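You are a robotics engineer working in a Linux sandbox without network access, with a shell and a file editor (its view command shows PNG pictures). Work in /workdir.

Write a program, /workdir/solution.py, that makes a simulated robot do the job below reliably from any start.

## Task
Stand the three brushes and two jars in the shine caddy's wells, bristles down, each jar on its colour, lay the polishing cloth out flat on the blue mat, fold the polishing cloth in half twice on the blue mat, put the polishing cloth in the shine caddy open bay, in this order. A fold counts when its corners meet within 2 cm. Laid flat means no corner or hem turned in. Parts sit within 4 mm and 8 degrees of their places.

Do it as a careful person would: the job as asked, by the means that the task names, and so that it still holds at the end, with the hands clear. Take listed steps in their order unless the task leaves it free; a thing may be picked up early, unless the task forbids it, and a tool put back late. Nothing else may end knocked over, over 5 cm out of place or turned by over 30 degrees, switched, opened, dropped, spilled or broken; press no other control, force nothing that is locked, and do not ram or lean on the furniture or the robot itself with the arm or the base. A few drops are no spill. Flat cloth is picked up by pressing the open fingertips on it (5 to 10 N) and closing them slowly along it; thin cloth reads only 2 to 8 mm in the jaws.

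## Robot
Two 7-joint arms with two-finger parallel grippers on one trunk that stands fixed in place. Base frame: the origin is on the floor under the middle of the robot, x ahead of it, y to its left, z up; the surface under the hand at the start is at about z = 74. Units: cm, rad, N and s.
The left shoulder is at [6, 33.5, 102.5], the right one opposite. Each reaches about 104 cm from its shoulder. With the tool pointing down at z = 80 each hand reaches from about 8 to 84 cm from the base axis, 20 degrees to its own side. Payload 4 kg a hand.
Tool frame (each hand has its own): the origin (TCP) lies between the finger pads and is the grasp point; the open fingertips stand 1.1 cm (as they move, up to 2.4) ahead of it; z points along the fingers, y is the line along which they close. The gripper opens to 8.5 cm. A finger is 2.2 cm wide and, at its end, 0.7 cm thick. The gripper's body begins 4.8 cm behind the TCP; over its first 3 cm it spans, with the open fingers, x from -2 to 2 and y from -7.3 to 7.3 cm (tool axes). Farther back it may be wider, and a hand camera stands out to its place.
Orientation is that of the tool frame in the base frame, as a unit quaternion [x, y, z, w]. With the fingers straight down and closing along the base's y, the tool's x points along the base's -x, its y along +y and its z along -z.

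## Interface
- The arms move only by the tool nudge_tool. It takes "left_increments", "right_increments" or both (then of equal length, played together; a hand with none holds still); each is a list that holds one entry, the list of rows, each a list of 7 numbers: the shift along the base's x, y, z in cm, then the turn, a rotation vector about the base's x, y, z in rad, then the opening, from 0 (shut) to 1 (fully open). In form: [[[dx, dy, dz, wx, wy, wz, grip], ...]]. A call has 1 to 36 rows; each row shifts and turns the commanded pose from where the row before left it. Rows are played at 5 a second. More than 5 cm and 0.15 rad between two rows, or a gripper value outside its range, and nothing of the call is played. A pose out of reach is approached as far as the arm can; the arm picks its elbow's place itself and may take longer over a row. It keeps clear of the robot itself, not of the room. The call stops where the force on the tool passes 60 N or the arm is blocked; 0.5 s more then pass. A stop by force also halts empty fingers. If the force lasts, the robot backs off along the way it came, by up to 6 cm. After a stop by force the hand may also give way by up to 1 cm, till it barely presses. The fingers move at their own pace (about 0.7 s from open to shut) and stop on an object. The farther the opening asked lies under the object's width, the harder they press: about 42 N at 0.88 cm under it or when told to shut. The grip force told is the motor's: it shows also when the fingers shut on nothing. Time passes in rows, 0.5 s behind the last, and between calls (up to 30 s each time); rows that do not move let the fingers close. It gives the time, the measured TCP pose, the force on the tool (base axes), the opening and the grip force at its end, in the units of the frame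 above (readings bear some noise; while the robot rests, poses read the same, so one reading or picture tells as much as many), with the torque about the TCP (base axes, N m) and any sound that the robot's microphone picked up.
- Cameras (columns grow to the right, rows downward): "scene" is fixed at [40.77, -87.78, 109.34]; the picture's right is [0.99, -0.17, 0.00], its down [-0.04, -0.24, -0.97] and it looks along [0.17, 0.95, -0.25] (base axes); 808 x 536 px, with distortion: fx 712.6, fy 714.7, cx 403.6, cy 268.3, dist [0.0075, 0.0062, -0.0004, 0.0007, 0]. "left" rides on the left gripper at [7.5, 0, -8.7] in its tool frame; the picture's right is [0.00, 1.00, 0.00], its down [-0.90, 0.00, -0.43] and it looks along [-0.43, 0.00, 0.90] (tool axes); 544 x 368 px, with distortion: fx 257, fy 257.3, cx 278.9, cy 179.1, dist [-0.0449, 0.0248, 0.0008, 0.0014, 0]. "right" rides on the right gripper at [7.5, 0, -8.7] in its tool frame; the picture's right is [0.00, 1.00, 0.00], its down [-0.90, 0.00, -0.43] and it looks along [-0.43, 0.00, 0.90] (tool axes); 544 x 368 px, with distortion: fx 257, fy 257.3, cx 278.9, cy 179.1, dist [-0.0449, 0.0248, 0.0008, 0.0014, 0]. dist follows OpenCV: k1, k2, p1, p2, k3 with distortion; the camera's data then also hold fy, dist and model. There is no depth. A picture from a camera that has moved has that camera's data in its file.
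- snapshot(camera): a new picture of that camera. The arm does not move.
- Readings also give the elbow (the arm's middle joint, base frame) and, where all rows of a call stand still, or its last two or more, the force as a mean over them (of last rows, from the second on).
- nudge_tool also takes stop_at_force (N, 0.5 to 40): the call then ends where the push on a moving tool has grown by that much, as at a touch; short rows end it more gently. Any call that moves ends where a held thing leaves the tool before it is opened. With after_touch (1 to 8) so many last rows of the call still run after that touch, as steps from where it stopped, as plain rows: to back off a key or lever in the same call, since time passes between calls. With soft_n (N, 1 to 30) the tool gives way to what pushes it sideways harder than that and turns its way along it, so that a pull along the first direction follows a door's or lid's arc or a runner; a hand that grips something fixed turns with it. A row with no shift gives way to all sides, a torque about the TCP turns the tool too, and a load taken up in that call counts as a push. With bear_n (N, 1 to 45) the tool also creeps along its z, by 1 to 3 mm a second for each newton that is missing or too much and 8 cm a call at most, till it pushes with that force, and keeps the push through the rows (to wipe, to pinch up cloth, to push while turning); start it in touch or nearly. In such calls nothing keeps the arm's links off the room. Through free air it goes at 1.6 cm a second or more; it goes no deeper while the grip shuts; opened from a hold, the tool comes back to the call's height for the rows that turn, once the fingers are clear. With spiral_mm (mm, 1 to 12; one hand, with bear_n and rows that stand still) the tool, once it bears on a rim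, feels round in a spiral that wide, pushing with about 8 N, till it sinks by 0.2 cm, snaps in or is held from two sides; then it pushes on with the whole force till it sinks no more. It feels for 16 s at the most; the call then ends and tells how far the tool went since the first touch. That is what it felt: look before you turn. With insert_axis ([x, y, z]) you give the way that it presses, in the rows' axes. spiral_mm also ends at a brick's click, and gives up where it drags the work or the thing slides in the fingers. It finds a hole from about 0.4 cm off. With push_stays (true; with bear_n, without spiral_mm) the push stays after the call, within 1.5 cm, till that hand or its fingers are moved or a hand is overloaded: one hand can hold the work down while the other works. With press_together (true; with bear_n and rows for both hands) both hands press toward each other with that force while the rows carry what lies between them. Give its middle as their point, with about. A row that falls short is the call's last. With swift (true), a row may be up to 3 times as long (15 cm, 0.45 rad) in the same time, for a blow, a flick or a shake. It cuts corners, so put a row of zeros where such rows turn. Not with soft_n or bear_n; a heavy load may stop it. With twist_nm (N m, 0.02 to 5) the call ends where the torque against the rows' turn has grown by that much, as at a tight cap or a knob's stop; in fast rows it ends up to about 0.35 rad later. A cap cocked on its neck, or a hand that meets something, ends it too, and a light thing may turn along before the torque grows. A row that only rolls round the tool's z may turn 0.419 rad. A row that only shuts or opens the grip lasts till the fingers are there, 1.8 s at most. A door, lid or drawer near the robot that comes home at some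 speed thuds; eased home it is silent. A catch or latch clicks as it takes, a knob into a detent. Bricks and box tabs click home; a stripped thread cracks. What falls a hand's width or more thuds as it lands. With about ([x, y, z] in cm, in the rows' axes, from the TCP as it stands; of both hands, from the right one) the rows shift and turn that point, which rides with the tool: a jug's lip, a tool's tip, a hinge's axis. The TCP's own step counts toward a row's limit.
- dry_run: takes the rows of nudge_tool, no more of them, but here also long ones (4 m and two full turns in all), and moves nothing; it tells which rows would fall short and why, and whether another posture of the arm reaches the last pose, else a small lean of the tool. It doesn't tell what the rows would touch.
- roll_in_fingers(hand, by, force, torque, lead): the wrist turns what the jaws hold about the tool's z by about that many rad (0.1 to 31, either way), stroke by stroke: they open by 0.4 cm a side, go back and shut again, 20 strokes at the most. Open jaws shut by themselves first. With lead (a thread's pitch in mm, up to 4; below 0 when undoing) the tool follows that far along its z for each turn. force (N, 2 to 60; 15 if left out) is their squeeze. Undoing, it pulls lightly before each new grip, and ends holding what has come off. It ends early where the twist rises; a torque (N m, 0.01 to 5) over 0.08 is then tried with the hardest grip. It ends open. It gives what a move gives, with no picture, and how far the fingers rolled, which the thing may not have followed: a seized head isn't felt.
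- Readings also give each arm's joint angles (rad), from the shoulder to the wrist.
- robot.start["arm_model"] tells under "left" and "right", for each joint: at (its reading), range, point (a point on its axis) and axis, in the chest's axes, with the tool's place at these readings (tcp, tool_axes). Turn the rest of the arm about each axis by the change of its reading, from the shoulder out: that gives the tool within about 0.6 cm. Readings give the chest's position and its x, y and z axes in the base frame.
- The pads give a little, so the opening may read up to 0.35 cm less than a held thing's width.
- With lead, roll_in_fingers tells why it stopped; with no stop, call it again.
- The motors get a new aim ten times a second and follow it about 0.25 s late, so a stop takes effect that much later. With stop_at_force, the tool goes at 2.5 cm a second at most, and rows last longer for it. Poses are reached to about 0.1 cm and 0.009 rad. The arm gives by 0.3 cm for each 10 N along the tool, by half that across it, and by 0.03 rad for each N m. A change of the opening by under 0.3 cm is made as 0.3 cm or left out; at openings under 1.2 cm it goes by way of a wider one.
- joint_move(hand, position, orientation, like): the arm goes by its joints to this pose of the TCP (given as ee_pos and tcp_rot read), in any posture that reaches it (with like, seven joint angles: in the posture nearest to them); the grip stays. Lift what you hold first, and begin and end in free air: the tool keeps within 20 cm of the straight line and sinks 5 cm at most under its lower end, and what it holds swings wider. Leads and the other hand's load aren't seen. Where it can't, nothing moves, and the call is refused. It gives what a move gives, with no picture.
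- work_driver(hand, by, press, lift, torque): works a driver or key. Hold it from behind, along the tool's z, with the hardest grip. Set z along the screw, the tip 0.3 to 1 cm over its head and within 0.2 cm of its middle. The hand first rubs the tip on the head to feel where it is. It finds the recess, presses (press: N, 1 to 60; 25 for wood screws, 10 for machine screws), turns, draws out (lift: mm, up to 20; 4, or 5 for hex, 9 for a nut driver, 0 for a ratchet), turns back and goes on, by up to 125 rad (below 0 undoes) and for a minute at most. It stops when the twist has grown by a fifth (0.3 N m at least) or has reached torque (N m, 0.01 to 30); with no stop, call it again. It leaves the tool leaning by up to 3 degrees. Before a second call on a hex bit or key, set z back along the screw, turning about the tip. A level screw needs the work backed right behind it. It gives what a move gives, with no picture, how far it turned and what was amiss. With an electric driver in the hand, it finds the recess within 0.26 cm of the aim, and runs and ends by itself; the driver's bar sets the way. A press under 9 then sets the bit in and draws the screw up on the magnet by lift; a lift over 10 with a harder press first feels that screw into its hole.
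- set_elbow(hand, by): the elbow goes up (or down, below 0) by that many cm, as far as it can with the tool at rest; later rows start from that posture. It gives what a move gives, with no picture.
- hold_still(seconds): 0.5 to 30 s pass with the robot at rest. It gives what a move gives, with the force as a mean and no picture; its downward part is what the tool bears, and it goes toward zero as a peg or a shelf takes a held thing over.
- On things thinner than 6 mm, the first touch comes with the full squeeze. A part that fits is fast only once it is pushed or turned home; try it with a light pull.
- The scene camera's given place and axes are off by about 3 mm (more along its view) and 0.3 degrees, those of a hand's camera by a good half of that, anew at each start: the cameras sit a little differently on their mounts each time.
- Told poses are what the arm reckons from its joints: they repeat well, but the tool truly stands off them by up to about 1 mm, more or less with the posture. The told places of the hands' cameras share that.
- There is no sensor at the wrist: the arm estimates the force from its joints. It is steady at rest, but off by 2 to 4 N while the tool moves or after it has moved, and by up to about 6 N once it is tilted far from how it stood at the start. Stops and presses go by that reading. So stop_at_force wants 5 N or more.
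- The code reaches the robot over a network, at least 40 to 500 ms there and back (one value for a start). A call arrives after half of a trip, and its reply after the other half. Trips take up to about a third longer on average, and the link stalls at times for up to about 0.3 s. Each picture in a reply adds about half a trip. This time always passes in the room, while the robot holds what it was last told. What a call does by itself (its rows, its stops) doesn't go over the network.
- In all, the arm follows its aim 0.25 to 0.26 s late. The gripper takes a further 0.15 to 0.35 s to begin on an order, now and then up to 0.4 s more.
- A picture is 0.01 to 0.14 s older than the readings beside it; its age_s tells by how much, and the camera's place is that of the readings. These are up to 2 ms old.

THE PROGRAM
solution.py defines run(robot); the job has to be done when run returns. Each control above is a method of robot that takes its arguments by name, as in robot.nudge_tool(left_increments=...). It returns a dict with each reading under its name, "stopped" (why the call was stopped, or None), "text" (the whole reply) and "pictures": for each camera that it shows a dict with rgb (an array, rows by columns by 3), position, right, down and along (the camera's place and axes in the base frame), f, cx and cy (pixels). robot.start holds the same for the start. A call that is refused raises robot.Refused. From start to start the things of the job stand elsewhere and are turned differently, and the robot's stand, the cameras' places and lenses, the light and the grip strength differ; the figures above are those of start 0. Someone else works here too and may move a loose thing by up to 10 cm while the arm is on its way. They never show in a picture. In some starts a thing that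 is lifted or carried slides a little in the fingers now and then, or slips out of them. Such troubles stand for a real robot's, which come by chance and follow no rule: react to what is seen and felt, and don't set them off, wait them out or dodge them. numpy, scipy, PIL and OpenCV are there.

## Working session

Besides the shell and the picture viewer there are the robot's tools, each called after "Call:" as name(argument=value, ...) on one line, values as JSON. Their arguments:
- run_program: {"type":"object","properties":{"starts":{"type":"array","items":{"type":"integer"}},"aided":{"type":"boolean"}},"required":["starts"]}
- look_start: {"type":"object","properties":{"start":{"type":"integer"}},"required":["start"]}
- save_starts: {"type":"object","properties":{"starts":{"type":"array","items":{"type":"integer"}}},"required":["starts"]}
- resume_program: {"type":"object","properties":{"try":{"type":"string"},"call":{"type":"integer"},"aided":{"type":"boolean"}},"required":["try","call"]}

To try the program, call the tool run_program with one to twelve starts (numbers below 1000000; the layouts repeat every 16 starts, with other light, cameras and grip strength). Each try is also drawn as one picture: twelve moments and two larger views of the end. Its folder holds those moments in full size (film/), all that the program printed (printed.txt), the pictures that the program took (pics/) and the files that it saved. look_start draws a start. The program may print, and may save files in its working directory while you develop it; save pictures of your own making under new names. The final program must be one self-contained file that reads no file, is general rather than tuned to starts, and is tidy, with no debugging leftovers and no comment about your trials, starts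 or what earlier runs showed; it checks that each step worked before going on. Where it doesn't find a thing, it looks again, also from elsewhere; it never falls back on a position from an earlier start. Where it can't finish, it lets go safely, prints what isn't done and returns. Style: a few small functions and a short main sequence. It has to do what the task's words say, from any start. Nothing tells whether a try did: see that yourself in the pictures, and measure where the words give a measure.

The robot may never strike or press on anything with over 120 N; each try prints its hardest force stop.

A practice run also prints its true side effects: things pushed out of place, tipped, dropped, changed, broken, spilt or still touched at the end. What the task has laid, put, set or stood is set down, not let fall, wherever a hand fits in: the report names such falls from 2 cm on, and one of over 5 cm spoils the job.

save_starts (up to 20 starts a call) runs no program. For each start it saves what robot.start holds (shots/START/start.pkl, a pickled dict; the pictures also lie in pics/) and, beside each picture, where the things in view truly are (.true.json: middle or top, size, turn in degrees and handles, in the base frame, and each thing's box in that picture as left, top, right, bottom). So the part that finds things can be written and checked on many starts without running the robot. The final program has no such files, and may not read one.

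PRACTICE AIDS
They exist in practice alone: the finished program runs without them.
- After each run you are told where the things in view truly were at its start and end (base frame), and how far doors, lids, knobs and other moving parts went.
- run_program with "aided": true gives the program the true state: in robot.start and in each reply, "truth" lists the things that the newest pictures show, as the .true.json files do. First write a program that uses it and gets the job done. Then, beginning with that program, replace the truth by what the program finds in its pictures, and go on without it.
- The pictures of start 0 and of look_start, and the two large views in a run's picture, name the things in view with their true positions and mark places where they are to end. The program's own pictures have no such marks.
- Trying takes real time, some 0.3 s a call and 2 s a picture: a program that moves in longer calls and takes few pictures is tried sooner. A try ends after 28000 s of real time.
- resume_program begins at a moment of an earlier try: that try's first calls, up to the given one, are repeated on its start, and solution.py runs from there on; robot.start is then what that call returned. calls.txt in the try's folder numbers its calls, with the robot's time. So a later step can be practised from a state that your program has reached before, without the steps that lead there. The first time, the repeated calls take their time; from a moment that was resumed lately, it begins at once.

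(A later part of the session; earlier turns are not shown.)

View /workdir/v/a.png

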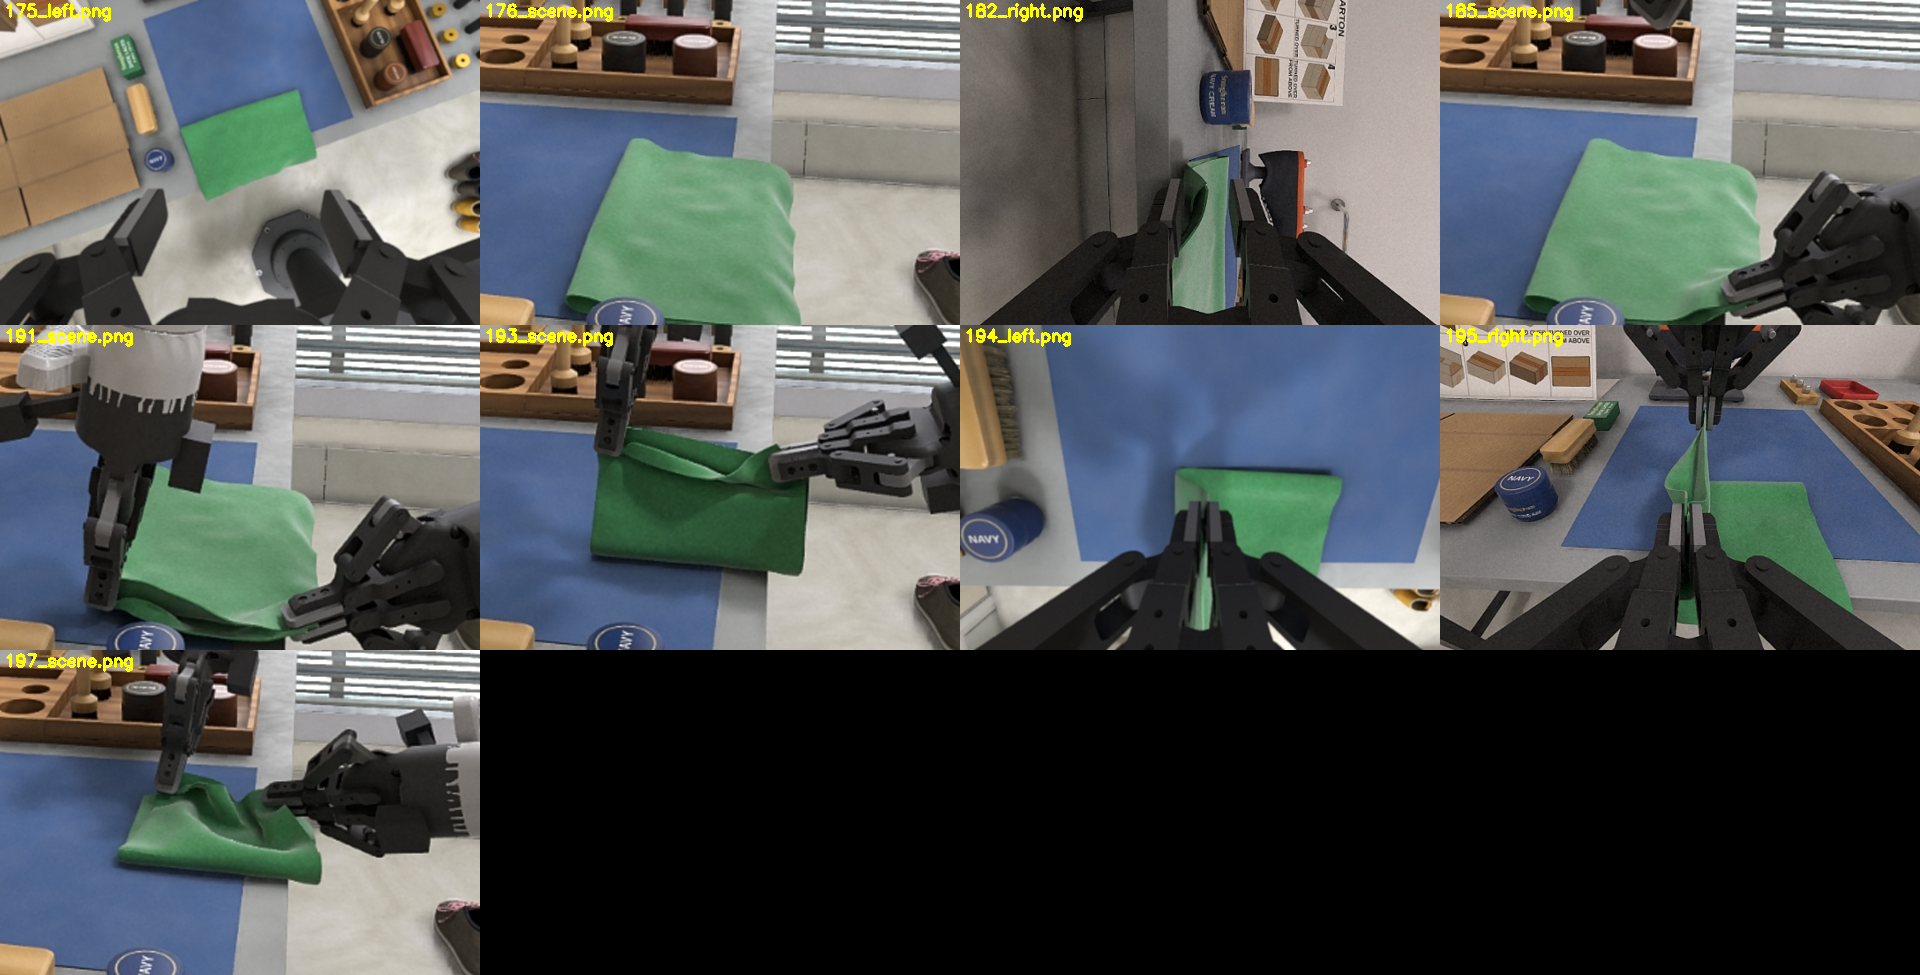

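```bash
cd /workdir && wc -l src/*.py && cat src/fold.py
```

```text
  488 src/cloth.py
  195 src/fold.py
  179 src/motion.py
  227 src/parts.py
  134 src/shapes.py
   74 src/vision.py
 1297 total


# ---------------------------------------------------------------- folding the cloth and putting it away

OVERHANG = 1.95
DROOP_RADIUS = 2.3
GRIP_TILT = 76


def show_box(cloth, what):
    frame = cloth.frame()
    print("## box", what, frame.mean(0).round(1), sides_of(frame).round(1), cloth.distance(frame).round(1), np.round(sorted(cv2.minAreaRect(cloth.outline.astype(np.float32))[1]), 1), round(area(cloth.outline)), frame.round(1).tolist())


class End:
    """An end of the cloth that is taken by its faces: at both corners, or by the right hand alone at the left one."""

    def __init__(self, width, hands):
        self.width, self.hands = width, hands
        self.aside = {"left": width / 2 - 2.4, "right": (1.6 - width / 2) * (1 if hands == HANDS else -1)}
        self.lean = {"left": 48, "right": np.clip(40 - 1.4 * width, 5, 22) if hands == HANDS else 20}

    def pose(self, middle, height, tilt, yaw=0, gap=None, apart=0):
        """The hands with their pads in a plane tilted away from the robot; the middle may differ between the hands."""
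        along, poses = at(np.sin(np.radians(tilt)) * heading(yaw), -np.cos(np.radians(tilt))), {}
        for hand, spot in zip(HANDS, np.broadcast_to(middle, (2, 2))):
            tips = at(spot + (self.aside[hand] + SIDE[hand] * apart) * heading(yaw + 90), MAT + height)
            turn = aim(yaw - 90 * SIDE[hand], self.lean[hand], tilt * SIDE[hand])
            poses[hand] = (*tips_at(tips - 1.1 * np.sin(np.radians(self.lean[hand])) * along, turn), gap)
        return {hand: poses[hand] for hand in self.hands}

    def reachable(self, middle, height, tilt, yaw=0):
        """The same, tilted farther if the arms need it."""
        poses = [self.pose(middle, height, tilt + more, yaw) for more in range(40)]
        return next((pose for pose in poses if all(reaches(hand, *pose[hand][:2]) for hand in pose)), poses[-1])

    def leave(self, arms, middle, height, tilt, yaw=0):
        """Opens the fingers a little and draws them back off the cloth."""
        arms.move({hand: (None, None, 1.5) for hand in self.hands}, rest=1)
        back = middle - 3.5 * np.sin(np.radians(tilt + 10)) * heading(yaw)
        reach(arms, self.pose(back, height + 3 * np.cos(np.radians(tilt)), tilt, yaw), step=1)
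        reach(arms, self.pose(back + 3 * heading(yaw), 18, 15, yaw, apart=4))


def beyond_edge(mat, ahead, y):
    """The spots of the left and the right hand at this or these distances beyond the table's edge."""
    return np.column_stack([mat.edge + np.broadcast_to(ahead, 2), [y, y]])


def jutting(picture, mat, y):
    """How much cloth juts over the table's edge around this y, measured along its droop."""
    bends = np.arange(0, 5, 0.05) / DROOP_RADIUS
    curve = [mat.edge, y, MAT - DROOP_RADIUS] + DROOP_RADIUS * np.column_stack([-np.sin(bends), 0 * bends, np.cos(bends)])
    return 0.05 * np.median(green(sample(picture, [curve + [0, aside, 0] for aside in np.arange(-0.8, 0.9, 0.1)])).sum(1))


def slide(arms, spot, shift, by=0):
    """Presses the left hand's open fingertips on the flat cloth and takes it along by a shift and a turn."""
    lean = least_lean("left", [at(spot, MAT + 8), at(spot + shift, MAT + 8)], 0, 5)
    reach(arms, {"left": (tcp_over(spot, aim(-by / 2, lean), 8) + 5 * UP, aim(-by / 2, lean), 8)})
    touch(arms, "left", spot, aim(-by / 2, lean), 8, 2.5)
    start = arms.place["left"] - 0.25 * UP
    reach(arms, {"left": (start,)}, {"left": (start + at(shift, -0.05), aim(by / 2, lean))}, step=0.6, rest=1)
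    reach(arms, {"left": (arms.place["left"] + 6 * UP,)})


def look_from_edge(arms, mat, y):
    """The cloth as seen from straight above the table's edge."""
    reach(arms, {"right": park("right", mat)})
    return Cloth(survey(arms, "left", np.array([mat.edge + 10, y])), mat)


def sides_at_edge(cloth, mat):
    """The y of the cloth's left and right side where it crosses the table's edge."""
    sides = cloth.outline[cloth.outline[:, 0] < max(mat.edge + 1, cloth.outline[:, 0].min() + 3), 1]
    return np.array([sides.max(), sides.min()])


def overhangs(cloth, mat):
    """How far the cloth's near end juts over the table's edge next to its left and its right corner."""
    rim = cloth.outline
    return mat.edge - np.array([rim[np.abs(rim[:, 1] - y) < 0.5, 0].min() for y in cloth.frame()[1:3, 1] + [-2, 2]])


def slide_to_edge(arms, mat, cloth):
    """Slides the flat cloth till its near hem juts evenly over the table's edge; the cloth as it then lies."""
    for _ in range(5):
        frame, juts = cloth.frame(), overhangs(cloth, mat)
        near, far = frame[1:3].mean(0), frame[[0, 3]].mean(0)
        shift, askew = juts.mean() - OVERHANG + 0.2, bearing([22, juts[0] - juts[1]])
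        print("## overhang", juts, (mat.edge - frame[1:3, 0]).round(2))
        if juts.min() > 1.45 and juts.max() < 2.4:
            return cloth
        if shift < -0.1:
            slide(arms, near + 4.5 * unit(far - near), np.array([shift - 0.3, 24 * np.radians(askew)]), -askew)
        else:
            slide(arms, far + 3.8 * unit(near - far), np.array([shift + 0.2 if abs(askew) < 2 else 4, 0]))
        cloth = look_from_edge(arms, mat, near[1])
        meet(arms, "slid")
    raise Failed("the cloth could not be slid to the table's edge")


def take_end(arms, mat, cloth, layers, hands=HANDS):
    """Lifts the end that juts over the table's edge with the lower fingers and shuts the upper ones on it."""
    sides, juts = sides_at_edge(cloth, mat), overhangs(cloth, mat)
    end, wide, push = End(sides[0] - sides[1], hands), 4.4 + 0.6 * layers, 0.2 * layers

    def pose(ahead, lower, gap, tilt=GRIP_TILT):
        """The lower fingertips this far beyond the table's edge and this high above it."""
        lead = 2.4 - tip_ahead(gap) + gap / 2 * np.cos(np.radians(GRIP_TILT))
        return end.pose(beyond_edge(mat, ahead + lead, sides.mean()), lower + 0.47 * gap, tilt, 0, gap)

    arms.raise_elbows(hands)
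    reach(arms, pose(4, 15, wide, 35), pose(-1, 4, wide, 55), pose(-3.6, 1, wide, 66), step=3)
    reach(arms, pose(-3.7, -3, wide), pose(-0.3, -3, wide), rest=1, step=1.2)
    reach(arms, *[pose(*stop) for stop in np.linspace((-0.3, -3, wide), (-0.5, 0.9, 2.6), 8)], pose(push - 0.5, 0.9, 2.6), rest=1, step=0.5)
    for hand in hands: arms.look(hand)
    arms.move({hand: (arms.place[hand] - 0.3 * UP, None, 0) for hand in hands}, rest=2)
    print("## w", arms.width("left"), arms.width("right"), "juts", juts, "sides", sides)
    for hand in hands: print("## tips", fingertips(arms, hand))
    meet(arms, "gripped")
    if not all(holds_cloth(arms, hand, 0.05 + 0.055 * layers) for hand in hands):
        end.leave(arms, beyond_edge(mat, push, sides.mean()), 2.2, GRIP_TILT)
        raise Failed("the fingers did not get all layers")
    return end, juts - 0.2


def fold_across(arms, mat, cloth):
    """Draws the cloth up over the table's edge till only its far hem juts out, and lays the near hem back on that."""
    end, depths = take_end(arms, mat, cloth, 1)
    y, far = np.clip(9, mat.middle[1] - 2, mat.left - 13.5), CLOTH_LONG - depths - OVERHANG - 2.35

    def follow(*stops, **options):
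        reach(arms, *[end.reachable(beyond_edge(mat, ahead, y), height, tilt) for ahead, height, tilt in stops], **options)

    for _ in range(3):
        follow((2.5, 7, 60), (4, 20, 30), (-2.7, 34, 10), step=2, rest=3)
        follow((-2.7, 26, 10), (5, 23, 5), (12, 19, 5), (20, 11, 5), step=1.5)
        follow((far, 7, 5), step=0.8, rest=1)
        meet(arms, "combed")
        follow((21, 12, 8), (13.6, 12.9, 8), (7.7, 9.6, 25), step=1.5, rest=1)
        sides = sides_at_edge(Cloth(arms.look("left"), mat), mat)
        follow((3.5, 5.5, 50), (1.5, 4, 70), step=1.2, rest=1)
        juts = np.array([jutting(arms.look(hand), mat, y + SIDE[hand] * (end.width / 2 - 4)) for hand in HANDS])
        print("## juts", juts, "sides", sides)
        meet(arms, "half")
        if np.abs(juts - OVERHANG).max() < 0.65 and abs(np.ptp(sides) - end.width) < 2:
            goal = beyond_edge(mat, depths - juts - 0.2, sides.mean())
            reach(arms, end.pose(goal, 1.8, 70), step=0.8, rest=1)
            meet(arms, "down")
            end.leave(arms, goal, 1.8, 70)
            return look_from_edge(arms, mat, y)
        far += np.clip(0.4 * (juts + juts.mean()) - 0.8 * OVERHANG, -1.5, 1.5)
    raise Failed("the cloth's far hem did not come to lie at the table's edge")


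def pinch_crease(arms, corner):
    """Pins the crease near its left end with one fingertip of the left hand and draws the other up to it."""
    spot, turn = corner - [1.7, 0.9], aim(0, 10)
    reach(arms, {"left": (tcp_over(spot, turn, 3.2) + 8 * UP, turn, 3.2)})
    touch(arms, "left", spot, turn, 3.2, 3.5)
    start = arms.place["left"] - 0.15 * UP
    arms.move(*[{"left": (start - [0, 1.6 - gap / 2, 0], None, gap)} for gap in (3.2, 2.7, 2.2, 1.7, 1.2, 0)], rest=1)
    print("## w l", arms.width("left"))
    reach(arms, {"left": (arms.place["left"] + 1.5 * UP,)})


def fold_sideways(arms, mat, cloth):
    """Takes the doubled cloth by the ends of its left side and lays that on the right side."""
    frame = cloth.frame()
    reach(arms, {"left": park("left", mat)})
    depth = take_end(arms, mat, cloth, 2, ("right",))[1][0]
    pinch_crease(arms, frame[0])
    meet(arms, "pinched")
    starts = np.array([fingertips(arms, hand)[:2] for hand in HANDS])

    def pose(share, height, roll, goals):
        turns = (aim(0, 10, np.clip(roll - 90, 0, 35)),
                 Rotation.from_euler("xyz", [roll, 14, 20 - 35 * share], degrees=True) * aim(90, 0, -90))
        return {hand: tips_at(at(spot, MAT + height), turn) for hand, spot, turn in zip(HANDS, starts + share * (goals - starts), turns)}

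    goals = starts - [0, CLOTH_SHORT - 4]
    reach(arms, pose(0.13, 5, 45, goals), pose(0.5, 8.5, 90, goals), step=1.2, rest=1)
    meet(arms, "top")
    rim = Cloth(arms.look("left"), mat).outline
    far, near = (rim[np.abs(rim[:, 0] - x) < 1, 1].min(initial=y + 2) for x, y in zip((starts[0, 0] - 2, mat.edge + 1), frame[[3, 2], 1]))
    jut = jutting(arms.look("right"), mat, near + 2.5)
    print("## lower", near, far, jut, depth)
    goals = np.array([[frame[3, 0] - 1.7, far + 2.0], [mat.edge - jut + depth, near + 1.6]])
    reach(arms, pose(0.82, 6, 130, goals), pose(1, 2.2, 160, goals), step=1.2, rest=1)
    meet(arms, "down2")
    arms.move({"left": (None, None, 2.6), "right": (None, None, 1.5)}, rest=1)
    reach(arms, {hand: (arms.place[hand] - 3.5 * arms.turn[hand].apply(UP),) for hand in HANDS}, step=1)
    reach(arms, {"left": (arms.place["left"] + [0, 14, 14], aim(0, 20)), "right": (at([mat.edge, near - 6], MAT + 16), aim(0, 50))})
    return look_from_edge(arms, mat, near + 6)
```

```bash
cd /workdir && cat src/cloth.py
```

```text
# ---------------------------------------------------------------- seeing the cloth

CLOTH_LONG, CLOTH_SHORT = 33.0, 25.7
ROUNDS = 6
RING = np.array([heading(a) for a in range(0, 360, 4)])


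class Mat:
    """The blue mat: the middle of its free part, the y of its left edge, and the x of its and the table's near edges."""

    def __init__(self, middle, left, near, edge):
        self.middle, self.left, self.near, self.edge = np.array(middle, float), left, near, edge

    def above(self, ahead, aside, height):
        return at(self.middle + [ahead, aside], MAT + height)


class Cloth:
    """The cloth as one picture from above shows it."""

    def __init__(self, picture, mat, z=MAT + 0.15):
        self.plan = Plan(picture, z, mat.middle - [29, 42], (mat.middle[0] + 26, mat.left + 2))
        self.mask = green(self.plan.rgb)
        found = self.plan.outlines(self.mask, 8)
        if not found:
            raise Failed("the cloth is not in sight")
        self.outline, self.rims = found[0], np.vstack(found)

    def around(self, tips, radius):
        """Which points of a ring around each tip lie on the cloth."""
        return self.plan.lookup(self.mask, np.asarray(tips)[..., None, :] + radius * RING)

    def inward(self, tip):
        return unit(RING[self.around(tip, 3.0)].sum(0))

    def tip_along(self, way, near=None):
        """The farthest point along a direction, of the whole outline or of its part near a spot."""
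        part = self.outline if near is None else self.rims[np.linalg.norm(self.rims - near, axis=1) < 4]
        if not len(part):
            raise Failed("the cloth's corner is not where it was")
        return part[np.argmax(part @ way)]

    def corner(self, ahead, aside):
        return self.tip_along(np.array([ahead, aside], float))

    def creases(self):
        """A map of how much the shading changes near each spot of the cloth."""
        shade = np.log(cv2.GaussianBlur(self.plan.rgb[..., 1].astype(np.float32) + 10, (0, 0), 1.5))
        inner = cv2.erode(self.mask.astype(np.uint8), disc(5)).astype(np.float32)
        change = np.hypot(*np.gradient(shade, self.plan.cell)) * inner
        return cv2.GaussianBlur(change, (0, 0), 12) / (cv2.GaussianBlur(inner, (0, 0), 12) + 1e-3)

    def bluntness(self, tips):
        """How far the outline at each tip is from that of a square corner."""
        return sum(np.abs(self.around(tips, radius).mean(-1) - 0.26) for radius in (1.5, 3, 4.5))

    def distance(self, spots):
        return np.linalg.norm(np.asarray(spots)[:, None] - self.outline, axis=2).min(1)

    def across(self, ends):
        """The direction from the line between two tips into the cloth."""
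        way = heading(bearing(ends["left"] - ends["right"]) + 90)
        return way * np.sign(way @ (self.outline.mean(0) - ends["left"]))

    def doubt(self, ends, length):
        """How unlike a bare hem of that length the outline between two tips is: a true one seldom scores over 3."""
        tips = np.array([ends["left"], ends["right"]])
        spots = np.linspace(*tips, 14)
        blunt = self.bluntness(tips).sum()
        creased = self.plan.lookup(self.creases(), spots[1:-1] + 1.5 * self.across(ends)).mean()
        return 0.5 * abs(np.linalg.norm(tips[0] - tips[1]) - length) + 0.5 * self.distance(spots).max() + 3 * blunt + 8 * creased

    def frame(self):
        """Where straight lines along the four sides meet: far left, near left, near right and far right."""
        box = cv2.boxPoints(cv2.minAreaRect(self.outline.astype(np.float32)))
        box = sorted(box, key=lambda corner: bearing(corner - box.mean(0)) % 360)
        lines = []
        for start, end in zip(np.roll(box, 1, 0), box):
            along, aside = ((self.outline - (start + end) / 2) @ axes_of([0, 0, 0, bearing(end - start)]).T).T
            side = self.outline[(np.abs(along) < 0.38 * np.linalg.norm(end - start)) & (np.abs(aside) < 3.5)]
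            dx, dy, x, y = cv2.fitLine((side if len(side) > 9 else np.array([start, end])).astype(np.float32), cv2.DIST_L1, 0, 0.01, 0.01)[:, 0]
            lines.append(np.cross([x, y, 1], [x + dx, y + dy, 1]))
        meetings = np.cross(lines, np.roll(lines, -1, 0))
        return meetings[:, :2] / meetings[:, 2:]


def park(hand, mat):
    """Beside the mat, looking across it."""
    return [50, mat.middle[1] + 30 * SIDE[hand], 102], aim(-30 * SIDE[hand], 30), OPEN


def survey(arms, hand, spot, height=36):
    """A picture from above the spot with the fingers out of the way."""
    yaw = np.clip(bearing(spot - shoulder(hand)[:2]), -20, 20)
    reach(arms, {hand: (at(spot - 0.36 * height * heading(yaw), MAT + height), aim(yaw, 30), OPEN)})
    return arms.look(hand)


def table_edge(picture, near, y):
    """The x of the strongest step in colour in front of the mat."""
    plan = Plan(picture, TABLE, (near - 9, y - 15), (near - 1, y + 15))
    shade = np.log(cv2.GaussianBlur(plan.rgb, (0, 0), 1) + 10.0)
    return plan.xy[0, np.linalg.norm(np.median(shade[:, 4:] - shade[:, :-4], 0), axis=1).argmax() + 2, 0]


def find_mat(arms):
    for spot in ([70, 8], [66, 16], [66, -2]):
        picture = survey(arms, "left", np.array(spot, float))
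        plan = Plan(picture, MAT, (42, -35), (100, 50), 0.2)
        for outline in plan.outlines(blue(plan.rgb), 300):
            size = np.ptp(outline, axis=0)
            print("mat", outline.min(0), outline.max(0))
            if 33 < size[0] < 41 and 26 < size[1] < 41:
                side = outline[np.abs(outline[:, 1] - outline[:, 1].max()) < 3]
                right = max(outline[np.abs(outline[:, 0] - x) < 1][:, 1].min() for x in side[:, 0].min() + np.array([3, 8]))
                near, (far, left) = side[:, 0].min(), side.max(0)
                return Mat([(near + far) / 2, (left + right) / 2], left, near, table_edge(picture, near, spot[1]))
    raise Failed("the blue mat was not found")


def centre_cameras(arms, mat):
    """Corrects each hand camera's sideways place so that it sees the jaws on either side of the TCP."""
    reach(arms, {hand: (mat.above(-11, 9 * SIDE[hand], 14), aim(0, 25), 3) for hand in HANDS}, rest=1)
    across = np.arange(0.7, 2.3, 0.01)
    for hand in HANDS:
        picture, edges = arms.look(hand), []
        for side in (1, -1):
            grid = [[x, side * y, tip_ahead(3) - 0.1] for x in np.arange(-0.7, 0.8, 0.1) for y in across]
            shade = np.log(sample(picture, (arms.tcp(hand) + arms.turn[hand].apply(grid)).reshape(15, -1, 3)).max(2) + 12.0).mean(0)
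            edges.append(side * across[5 + np.argmax(shade[:-10] - shade[10:])])
        print("## jaws", edges)
        arms.camera_shift[hand][0] -= np.mean(edges)


def feel_edge(arms, mat):
    """Touches the table's edge and corrects the left camera's place so that it sees the edge there."""
    spot = np.array([mat.edge - 2.6, mat.middle[1] + 8])
    reach(arms, {"left": (at(spot, MAT + 12), aim(), 0.1)}, {"left": (at(spot, TABLE + 1.2),)}, step=3)
    arms.move({"left": (arms.place["left"] + [3, 0, 0],)}, step=0.2, stop_at_force=5)
    print("## felt", arms.tcp("left")[0] + 1.1, "seen", mat.edge, arms.force("left"))
    if arms.reading["stopped"]:
        error = mat.edge - arms.tcp("left")[0] - 1.1
        arms.camera_shift["left"][1] += error
        mat.edge, mat.middle[0] = mat.edge - error, mat.middle[0] - error
    reach(arms, {"left": (at(spot, TABLE + 1.2),)}, {"left": (at(spot, MAT + 14),)}, step=3)


def look_at_cloth(arms, mat):
    if any(arms.twisted(hand) for hand in HANDS):
        arms.move({hand: (at(arms.place[hand][:2] + [0, 12 * SIDE[hand]], 102),) for hand in HANDS})
        for hand in filter(arms.twisted, HANDS):
            arms.untwist(hand, *park(hand, mat)[:2])
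    reach(arms, {"right": park("right", mat)})
    return Cloth(survey(arms, "left", mat.middle), mat)


# ---------------------------------------------------------------- handling the cloth

def reach(arms, *legs, **options):
    """A move that is finished with raised elbows if the arms fall short, and that must not lose the cloth."""
    if not arms.move(*legs, **options) and arms.fell_short():
        arms.raise_elbows()
        if not arms.move(legs[-1], **options) and arms.fell_short():
            raise Failed("the hands cannot get there")
    if any(arms.gap[hand] == 0 and not holds_cloth(arms, hand) for hand in HANDS):
        raise Failed("the cloth slipped out of the fingers")


def holds_cloth(arms, hand, least=0.05):
    return arms.gap[hand] == 0 and arms.width(hand) > least


def fingertips(arms, hand):
    return arms.tcp(hand) + tip_ahead(0) * arms.turn[hand].apply(UP)


def tips_at(point, turn):
    """The pose that puts the shut fingertips at the point."""
    return point - tip_ahead(0) * turn.apply(UP), turn


def tcp_over(spot, turn, gap):
    """TCP at which the lowest part of the fingertips meets the mat at the spot."""
    across, along = turn.apply([1, 0, 0]), turn.apply(UP)
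    place = at(spot, MAT) - tip_ahead(gap) * along + 1.1 * np.clip(across[2] / 0.4, -1, 1) * across
    place[2] = MAT - tip_ahead(gap) * along[2] + 1.1 * abs(across[2])
    return place


def touch(arms, hand, spot, turn, gap, height=1.2):
    """Lowers the open fingertips on to the spot from this height."""
    place = tcp_over(spot, turn, gap)
    reach(arms, {hand: (place + height * UP, turn, gap)})
    reach(arms, {hand: (place - 0.8 * UP,)}, step=0.3, stop_at_force=5)
    print("   touch", round(arms.tcp(hand)[2] - place[2], 2))


def pinch(arms, hand, spot, turn, gap=3.2, press=0.2, height=1.2, least=0.05):
    """Presses the open fingertips on the cloth and closes them along it; True if they hold enough of it."""
    touch(arms, hand, spot, turn, gap, height)
    arms.move({hand: (arms.place[hand] - press * UP,)}, {hand: (None, None, 0)}, rest=1)
    arms.move({hand: (arms.place[hand] + (0.5 + press) * UP,)})
    print("## w", hand[0], arms.width(hand))
    if not holds_cloth(arms, hand, least):
        arms.move({hand: (None, None, gap)}, {hand: (arms.place[hand] + 2 * UP,)})
    return holds_cloth(arms, hand)


def let_go(arms, hands, gap=4.5):
    """Opens the fingers and draws them back, up and outwards."""
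    arms.move({hand: (None, None, gap) for hand in hands}, rest=1)
    back = {hand: arms.place[hand] - 4 * arms.turn[hand].apply(UP) + UP for hand in hands}
    reach(arms, {hand: (back[hand],) for hand in hands}, {hand: (back[hand] + [-3, 5 * SIDE[hand], 10],) for hand in hands})


def pinch_turn(hand, spot, inward):
    """A turn of the tool that reaches the spot and closes about across the inward direction."""
    options = []
    for yaw in SIDE[hand] * np.arange(-95, 60, 5):
        lean = least_lean(hand, [at(spot + 4 * unit(spot - shoulder(hand)[:2]), MAT + 8)], yaw, 18)
        if lean is not None:
            options.append((lean + 0.7 * abs(wrap(yaw - bearing(inward), 180)) + 0.1 * abs(yaw + 20 * SIDE[hand]), yaw, lean))
    if not options:
        raise Failed("the cloth lies out of reach")
    return aim(*min(options)[1:])


def take(arms, hand, mat, tip, inward, turn, grips):
    """Looks at a tip of the cloth from close by and tries the grips, each an offset from it and an opening."""
    for least, (offset, gap) in zip((0.145, 0.145, 0.05), grips):
        reach(arms, {hand: (tcp_over(tip + offset, turn, gap) + 3 * UP - 7 * turn.apply(UP), turn, gap)})
        tip = Cloth(arms.look(hand), mat).tip_along(-inward, tip)
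        print("   tip", tip.round(1), inward.round(2), angles(turn).round())
        if pinch(arms, hand, tip + offset, turn, gap, 0.15, 3.5, least):
            return
    raise Failed("the cloth could not be pinched")


def take_tip(arms, hand, mat, cloth, tip):
    """Pinches a tip of the cloth from its two sides."""
    inward = cloth.inward(tip)
    arms.raise_elbows([hand])
    take(arms, hand, mat, tip, inward, pinch_turn(hand, tip, inward), [(1.3 * inward, 3.2), (1.7 * inward, 3.6), (2.2 * inward, 4.2)])


def take_hem_end(arms, hand, mat, cloth, ends):
    """Pinches across a hem at one of its ends, so that the cloth leaves the fingers flat."""
    along, across = unit(ends[OTHER[hand]] - ends[hand]), cloth.across(ends)
    turn, inset = (aim(bearing(along), 25), 0.9) if along[0] > -0.7 else (aim(bearing(-along), 40), 2.0)
    grips = [(inset * along + 0.3 * across, 3.0), ((inset + 0.3) * along + 0.9 * across, 3.4), ((inset + 0.7) * along + 2 * across, 4.0)]
    take(arms, hand, mat, ends[hand], unit(along + across), turn, grips)


def pair(centre, span, left, right, line=90):
    """Both hands with the given turns, their fingertips this far apart along a line through the centre."""
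    half = at(span / 2 * heading(line), 0)
    return {"left": tips_at(centre + half, left), "right": tips_at(centre - half, right)}


def abreast(centre, span, lean, toe_in=25):
    """The hands side by side, leaning away from the robot."""
    return pair(centre, span, aim(-toe_in, lean), aim(toe_in, lean))


def facing(centre, span, tilt, lean=25, line=90):
    """The hands side by side with their pads in one plane, which is tilted away from the robot."""
    return pair(centre, span, aim(line - 180, lean, tilt), aim(line, lean, -tilt), line)


def in_line(centre, span, tilt):
    """The left hand beyond the right one, which is tilted to the left to make room for it."""
    return pair(centre, span, aim(0, 42), aim(0, 25, tilt), 0)


def held_span(arms):
    return np.linalg.norm(fingertips(arms, "left") - fingertips(arms, "right"))


def stretch(arms, pose, full, slack=33):
    """Lifts the cloth to a pose, given as a function of the span, and draws it out; the span that is just slack."""
    span = np.clip(held_span(arms), 12, min(full, slack))
    reach(arms, {hand: (arms.place[hand] + 6 * UP,) for hand in HANDS}, pose(span), step=3)
    if span < full - 0.3:
        reach(arms, pose(full), step=0.4, stop_at_force=5)
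    return held_span(arms) - (1.0 if arms.reading["stopped"] else 0)


def pat(arms, paths, floor=MAT):
    """Each hand presses its shut fingertips straight down on its spots, one after the other."""
    turns = {hand: aim(0, least_lean(hand, [at(spot, MAT + 8) for spot in spots], 0, 5) or 50) for hand, spots in paths.items()}

    def over(index, height):
        return {hand: (tcp_over(spots[index], turns[hand], 0) + (floor - MAT + height) * UP, turns[hand], 0.1)
                for hand, spots in paths.items()}

    reach(arms, over(0, 8))
    count = len(next(iter(paths.values())))
    reach(arms, *[over(index, height) for index in range(count) for height in (2.2, -0.1, -0.1, 2.2)], over(-1, 8), step=0.9)


def set_down(arms, mat):
    """Lays whatever the hands still hold on the mat and opens them."""
    holders = [hand for hand in HANDS if holds_cloth(arms, hand)][:1]
    others = [hand for hand in HANDS if hand not in holders]
    arms.move({hand: (None, None, 4.5) for hand in others}, rest=1)
    arms.move({hand: (at(arms.place[hand][:2] + [-3, 6 * SIDE[hand]], max(arms.place[hand][2], MAT + 20)),) for hand in others})
    for hand in holders:
        if arms.place[hand][2] > MAT + 9:
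            arms.move({hand: (mat.above(-19, 0, 36), aim(-30 * SIDE[hand], 35))}, {hand: (mat.above(4, 0, 12),)}, {hand: (mat.above(4, 0, 4),)}, step=2)
        arms.move({hand: (None, None, 4.5)}, rest=1)
        arms.move({hand: (at(arms.place[hand], MAT + 20),)})


# ---------------------------------------------------------------- laying the cloth out

def lay_sideways(arms, mat, span):
    """Lets the cloth hang from the long edge held and draws it over the mat from left to right."""
    ahead, left = span / 2 - 14.5, mat.left - mat.middle[1]
    reach(arms, in_line(mat.above(ahead, left - 3, 29), span, 40), step=3)
    reach(arms, in_line(mat.above(ahead, left, 27), span, 40), ease=True, rest=3)
    mark(arms, f"hanging {span:.1f}")
    reach(arms, in_line(mat.above(ahead, left, 23.5), span, 40), in_line(mat.above(ahead, left - 4, 22), span, 35),
          in_line(mat.above(ahead, -7.5, 3.5), span, 25), in_line(mat.above(ahead, -10.5, 1.2), span, 20), step=1.5)
    let_go(arms, HANDS, 2.6)


def lay_towards(arms, mat, span):
    """Lets the cloth hang from the short edge held and draws it over the mat, towards the robot."""
    reach(arms, facing(mat.above(18.5, 0, 35), span, 52), ease=True, rest=3, step=3)
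    mark(arms, f"hanging {span:.1f}")
    reach(arms, facing(mat.above(18.5, 0, 31), span, 51), facing(mat.above(14.5, 0, 29.5), span, 46),
          facing(mat.above(0, 0, 15.5), span, 28), facing(mat.above(-12, 0, 3.5), span, 10),
          facing(mat.above(-15.6, 0, 1.0), span, 10), step=1.5)
    let_go(arms, HANDS, 3)


def take_neatest_corner(arms, mat, cloth, tried):
    """Pinches the tip that looks most like a lone corner and has not been tried; the hand that holds it."""
    tips = cloth.outline[::3]
    flaws = cloth.bluntness(tips) + cloth.plan.lookup(cloth.creases(), tips) + 0.1 * (tips[:, 0] - mat.middle[0] - 14).clip(0)
    tip = next((tip for tip in tips[np.argsort(flaws)] if apart(tip, tried, 4)), tips[0])
    tried.append(tip)
    hand = "left" if tip[1] > mat.middle[1] - 4 else "right"
    reach(arms, {OTHER[hand]: park(OTHER[hand], mat)})
    take_tip(arms, hand, mat, cloth, tip)
    return hand


def trail(arms, hand, mat):
    """Lets the cloth hang from one hand and draws it over the mat, so that its lowest corner trails; the way drawn."""
    side = SIDE[hand]
    reach(arms, {hand: (at(arms.place[hand], max(arms.place[hand][2], MAT + 17)),), OTHER[hand]: park(OTHER[hand], mat)})
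    reach(arms, {hand: (mat.above(-13, -8 * side, 45), aim(-45 * side, 45))}, ease=True, rest=4)
    reach(arms, {hand: (mat.above(-8, -5 * side, 38),)}, {hand: (mat.above(16, 9 * side, 16), aim(-40 * side, 42))}, step=2)
    return unit([29, 17 * side])


def take_diagonal(arms, mat, holder):
    """From one tip in a hand to two opposite corners, one in each hand; the span between them."""
    for _ in range(4):
        way, taker = trail(arms, holder, mat), OTHER[holder]
        yaw = -45 * SIDE[taker]
        reach(arms, {taker: (mat.above(-7, 0, 24) - at(8 * heading(yaw), 0), aim(yaw, 28), OPEN)})
        cloth = Cloth(arms.look(taker), mat)
        tip = cloth.tip_along(-way)
        length = np.linalg.norm(fingertips(arms, holder) - at(tip, MAT))
        mark(arms, f"trailed {length:.1f}")
        take_tip(arms, taker, mat, cloth, tip)
        span = stretch(arms, lambda span: abreast(mat.above(2, 0, 25), span, 40), 43)
        mark(arms, f"diagonal {span:.1f}")
        if span > 34.8:
            break
        arms.move({holder: (None, None, 4.0)}, rest=1)
        holder = taker
    else:
        raise Failed("the cloth does not open")
    return span


def take_short_edge(arms, mat, span):
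    """Lays the cloth down from its diagonal and moves one hand to the corner that is nearer to the other hand."""
    reach(arms, abreast(mat.above(15, 0, 22), span - 1, 42), ease=True, rest=2)
    reach(arms, abreast(mat.above(11, 0, 17), span - 1, 42), abreast(mat.above(-3, 0, 7), span - 2, 42),
          abreast(mat.above(-13, 0, 3), min(span - 2, 33), 45), step=2)
    mark(arms, "laid diagonal")
    tip = max((Cloth(arms.look(hand), mat).corner(1, 0) for hand in HANDS), key=lambda tip: tip[0])
    free = "right" if tip[1] > mat.middle[1] else "left"
    let_go(arms, [free])
    cloth = Cloth(survey(arms, free, mat.middle + [0, 3 * SIDE[free]], 26), mat)
    take_tip(arms, free, mat, cloth, cloth.tip_along(heading(0), tip))
    mark(arms, "took corner")


def open_up(arms, mat, cloth, tried):
    """Works the hands to the ends of a short edge and draws the cloth over the mat, away from the robot."""
    take_short_edge(arms, mat, take_diagonal(arms, mat, take_neatest_corner(arms, mat, cloth, tried)))
    span = stretch(arms, lambda span: abreast(mat.above(-6, 0, 36), span, 40), 33, 18)
    mark(arms, f"edge {span:.1f}")
    reach(arms, abreast(mat.above(-19, 0, 35), span, 20), ease=True, rest=4)
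    reach(arms, abreast(mat.above(-19, 0, 31.5), span, 20), abreast(mat.above(-15, 0, 30), span, 20),
          abreast(mat.above(-2, 0, 18), span, 35, 15), abreast(mat.above(11, 0, 5.5), span, 35, 0),
          abreast(mat.above(14.5, 0, 1.8), span, 38, 0), step=1.5)
    let_go(arms, HANDS)


def lay_by_near_hem(arms, mat, cloth, ends):
    for hand in HANDS:
        take_hem_end(arms, hand, mat, cloth, ends)
    mark(arms, f"took near {held_span(arms):.1f}")
    lay_towards(arms, mat, stretch(arms, lambda span: facing(mat.above(-5, 0, 36), span, 20), CLOTH_SHORT - 4.7))


def lay_by_side_hem(arms, mat, cloth, ends):
    reach(arms, {"left": park("left", mat)})
    take_hem_end(arms, "right", mat, cloth, ends)
    reach(arms, {"right": tips_at(fingertips(arms, "right") + [0, 0, 3.5], aim(0, 25, 40))})
    take_hem_end(arms, "left", mat, cloth, ends)
    mark(arms, f"took side {held_span(arms):.1f}")
    lay_sideways(arms, mat, stretch(arms, lambda span: in_line(mat.above(0, 6, 28), span, 40), CLOTH_LONG - 4.2))


def sides_of(frame):
    return np.linalg.norm(frame - np.roll(frame, -1, 0), axis=1)


def lies_flat(cloth, mat, slack=1.0):
    """Whether the outline is that of the whole cloth, with straight sides and all corners, lengthwise on the mat."""
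    frame = cloth.frame()
    sides = sides_of(frame)
    dents = cloth.distance(np.vstack(np.linspace(frame, np.roll(frame, -1, 0), 12)[2:-2]))
    beyond = np.abs(frame - mat.middle) - [18.5, mat.left - mat.middle[1]]
    if slack == 1: print("## flat?", frame.mean(0).round(1), sides.round(1), cloth.distance(frame).round(1), dents.max().round(1), beyond.max().round(1), round(area(cloth.outline)))
    return (np.all(sides > np.array([CLOTH_LONG, CLOTH_SHORT] * 2) - slack * np.array([1.4, 0.9] * 2)) and beyond.max() < 1.0
            and cloth.distance(frame).max() < 1.2 * slack and dents.max() < 0.8 * slack
            and area(cloth.outline) > (1 - 0.06 * slack) * CLOTH_LONG * CLOTH_SHORT)


def press_corners(arms, cloth):
    frame = cloth.frame()
    paths = [[corner + depth * unit(np.sign(frame.mean(0) - corner)) for depth in (3.6, 2.2, 0.8)] for corner in frame]
    pat(arms, {"left": paths[0], "right": paths[3]})
    pat(arms, {"left": paths[1], "right": paths[2]})


def best_hem(cloth, mat, stale):
    """The name and the ends of the barest hem within reach, leaving out the stale ones."""
    ends = {"near": {"left": cloth.corner(-1, 1), "right": cloth.corner(-1, -1)},
            "left": {"left": cloth.corner(1, 1), "right": cloth.corner(-1, 1)},
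            "right": {"left": cloth.corner(1, -1), "right": cloth.corner(-1, -1)}}
    doubts = {name: cloth.doubt(tips, CLOTH_SHORT - 0.4 if name == "near" else CLOTH_LONG - 0.5) for name, tips in ends.items()}
    print("## doubts", *np.round(list(doubts.values()), 1), stale)
    bare = [name for name, tips in ends.items() if name not in stale and doubts[name] < 4.2 and tips["right"][0] < mat.middle[0] - 5
            and abs(wrap(bearing(tips["left"] - tips["right"]) - 90 * (name == "near"))) < 35]
    name = min(bare, key=doubts.get, default=None)
    return name, ends.get(name)


def spread(arms, mat):
    """Lifts and lays out the cloth until it lies flat with its long sides pointing away from the robot."""
    tried, stale, hem, before = [], [], None, 0
    for _ in range(ROUNDS):
        try:
            cloth = look_at_cloth(arms, mat)
            mark(arms, "look")
            if lies_flat(cloth, mat, 2.2):
                print("## STEP pat"); lies_flat(cloth, mat)
                press_corners(arms, cloth)
                cloth = look_at_cloth(arms, mat)
                mark(arms, "look")
            if lies_flat(cloth, mat):
                print("## STEP flat")
                return cloth
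            share = area(cloth.outline) / (CLOTH_LONG * CLOTH_SHORT)
            stale = [] if not hem or share > before + 0.05 else [hem] + stale * (share < 0.88)
            (hem, ends), before = best_hem(cloth, mat, stale), share
            print(f"## STEP {hem}")
            arms.raise_elbows()
            if hem:
                (lay_by_near_hem if hem == "near" else lay_by_side_hem)(arms, mat, cloth, ends)
            else:
                open_up(arms, mat, cloth, tried)
        except Failed as trouble:
            print("## trouble", trouble)
            set_down(arms, mat)
    cloth = look_at_cloth(arms, mat); mark(arms, "look"); lies_flat(cloth, mat)
    raise Failed("the cloth could not be laid flat")
```

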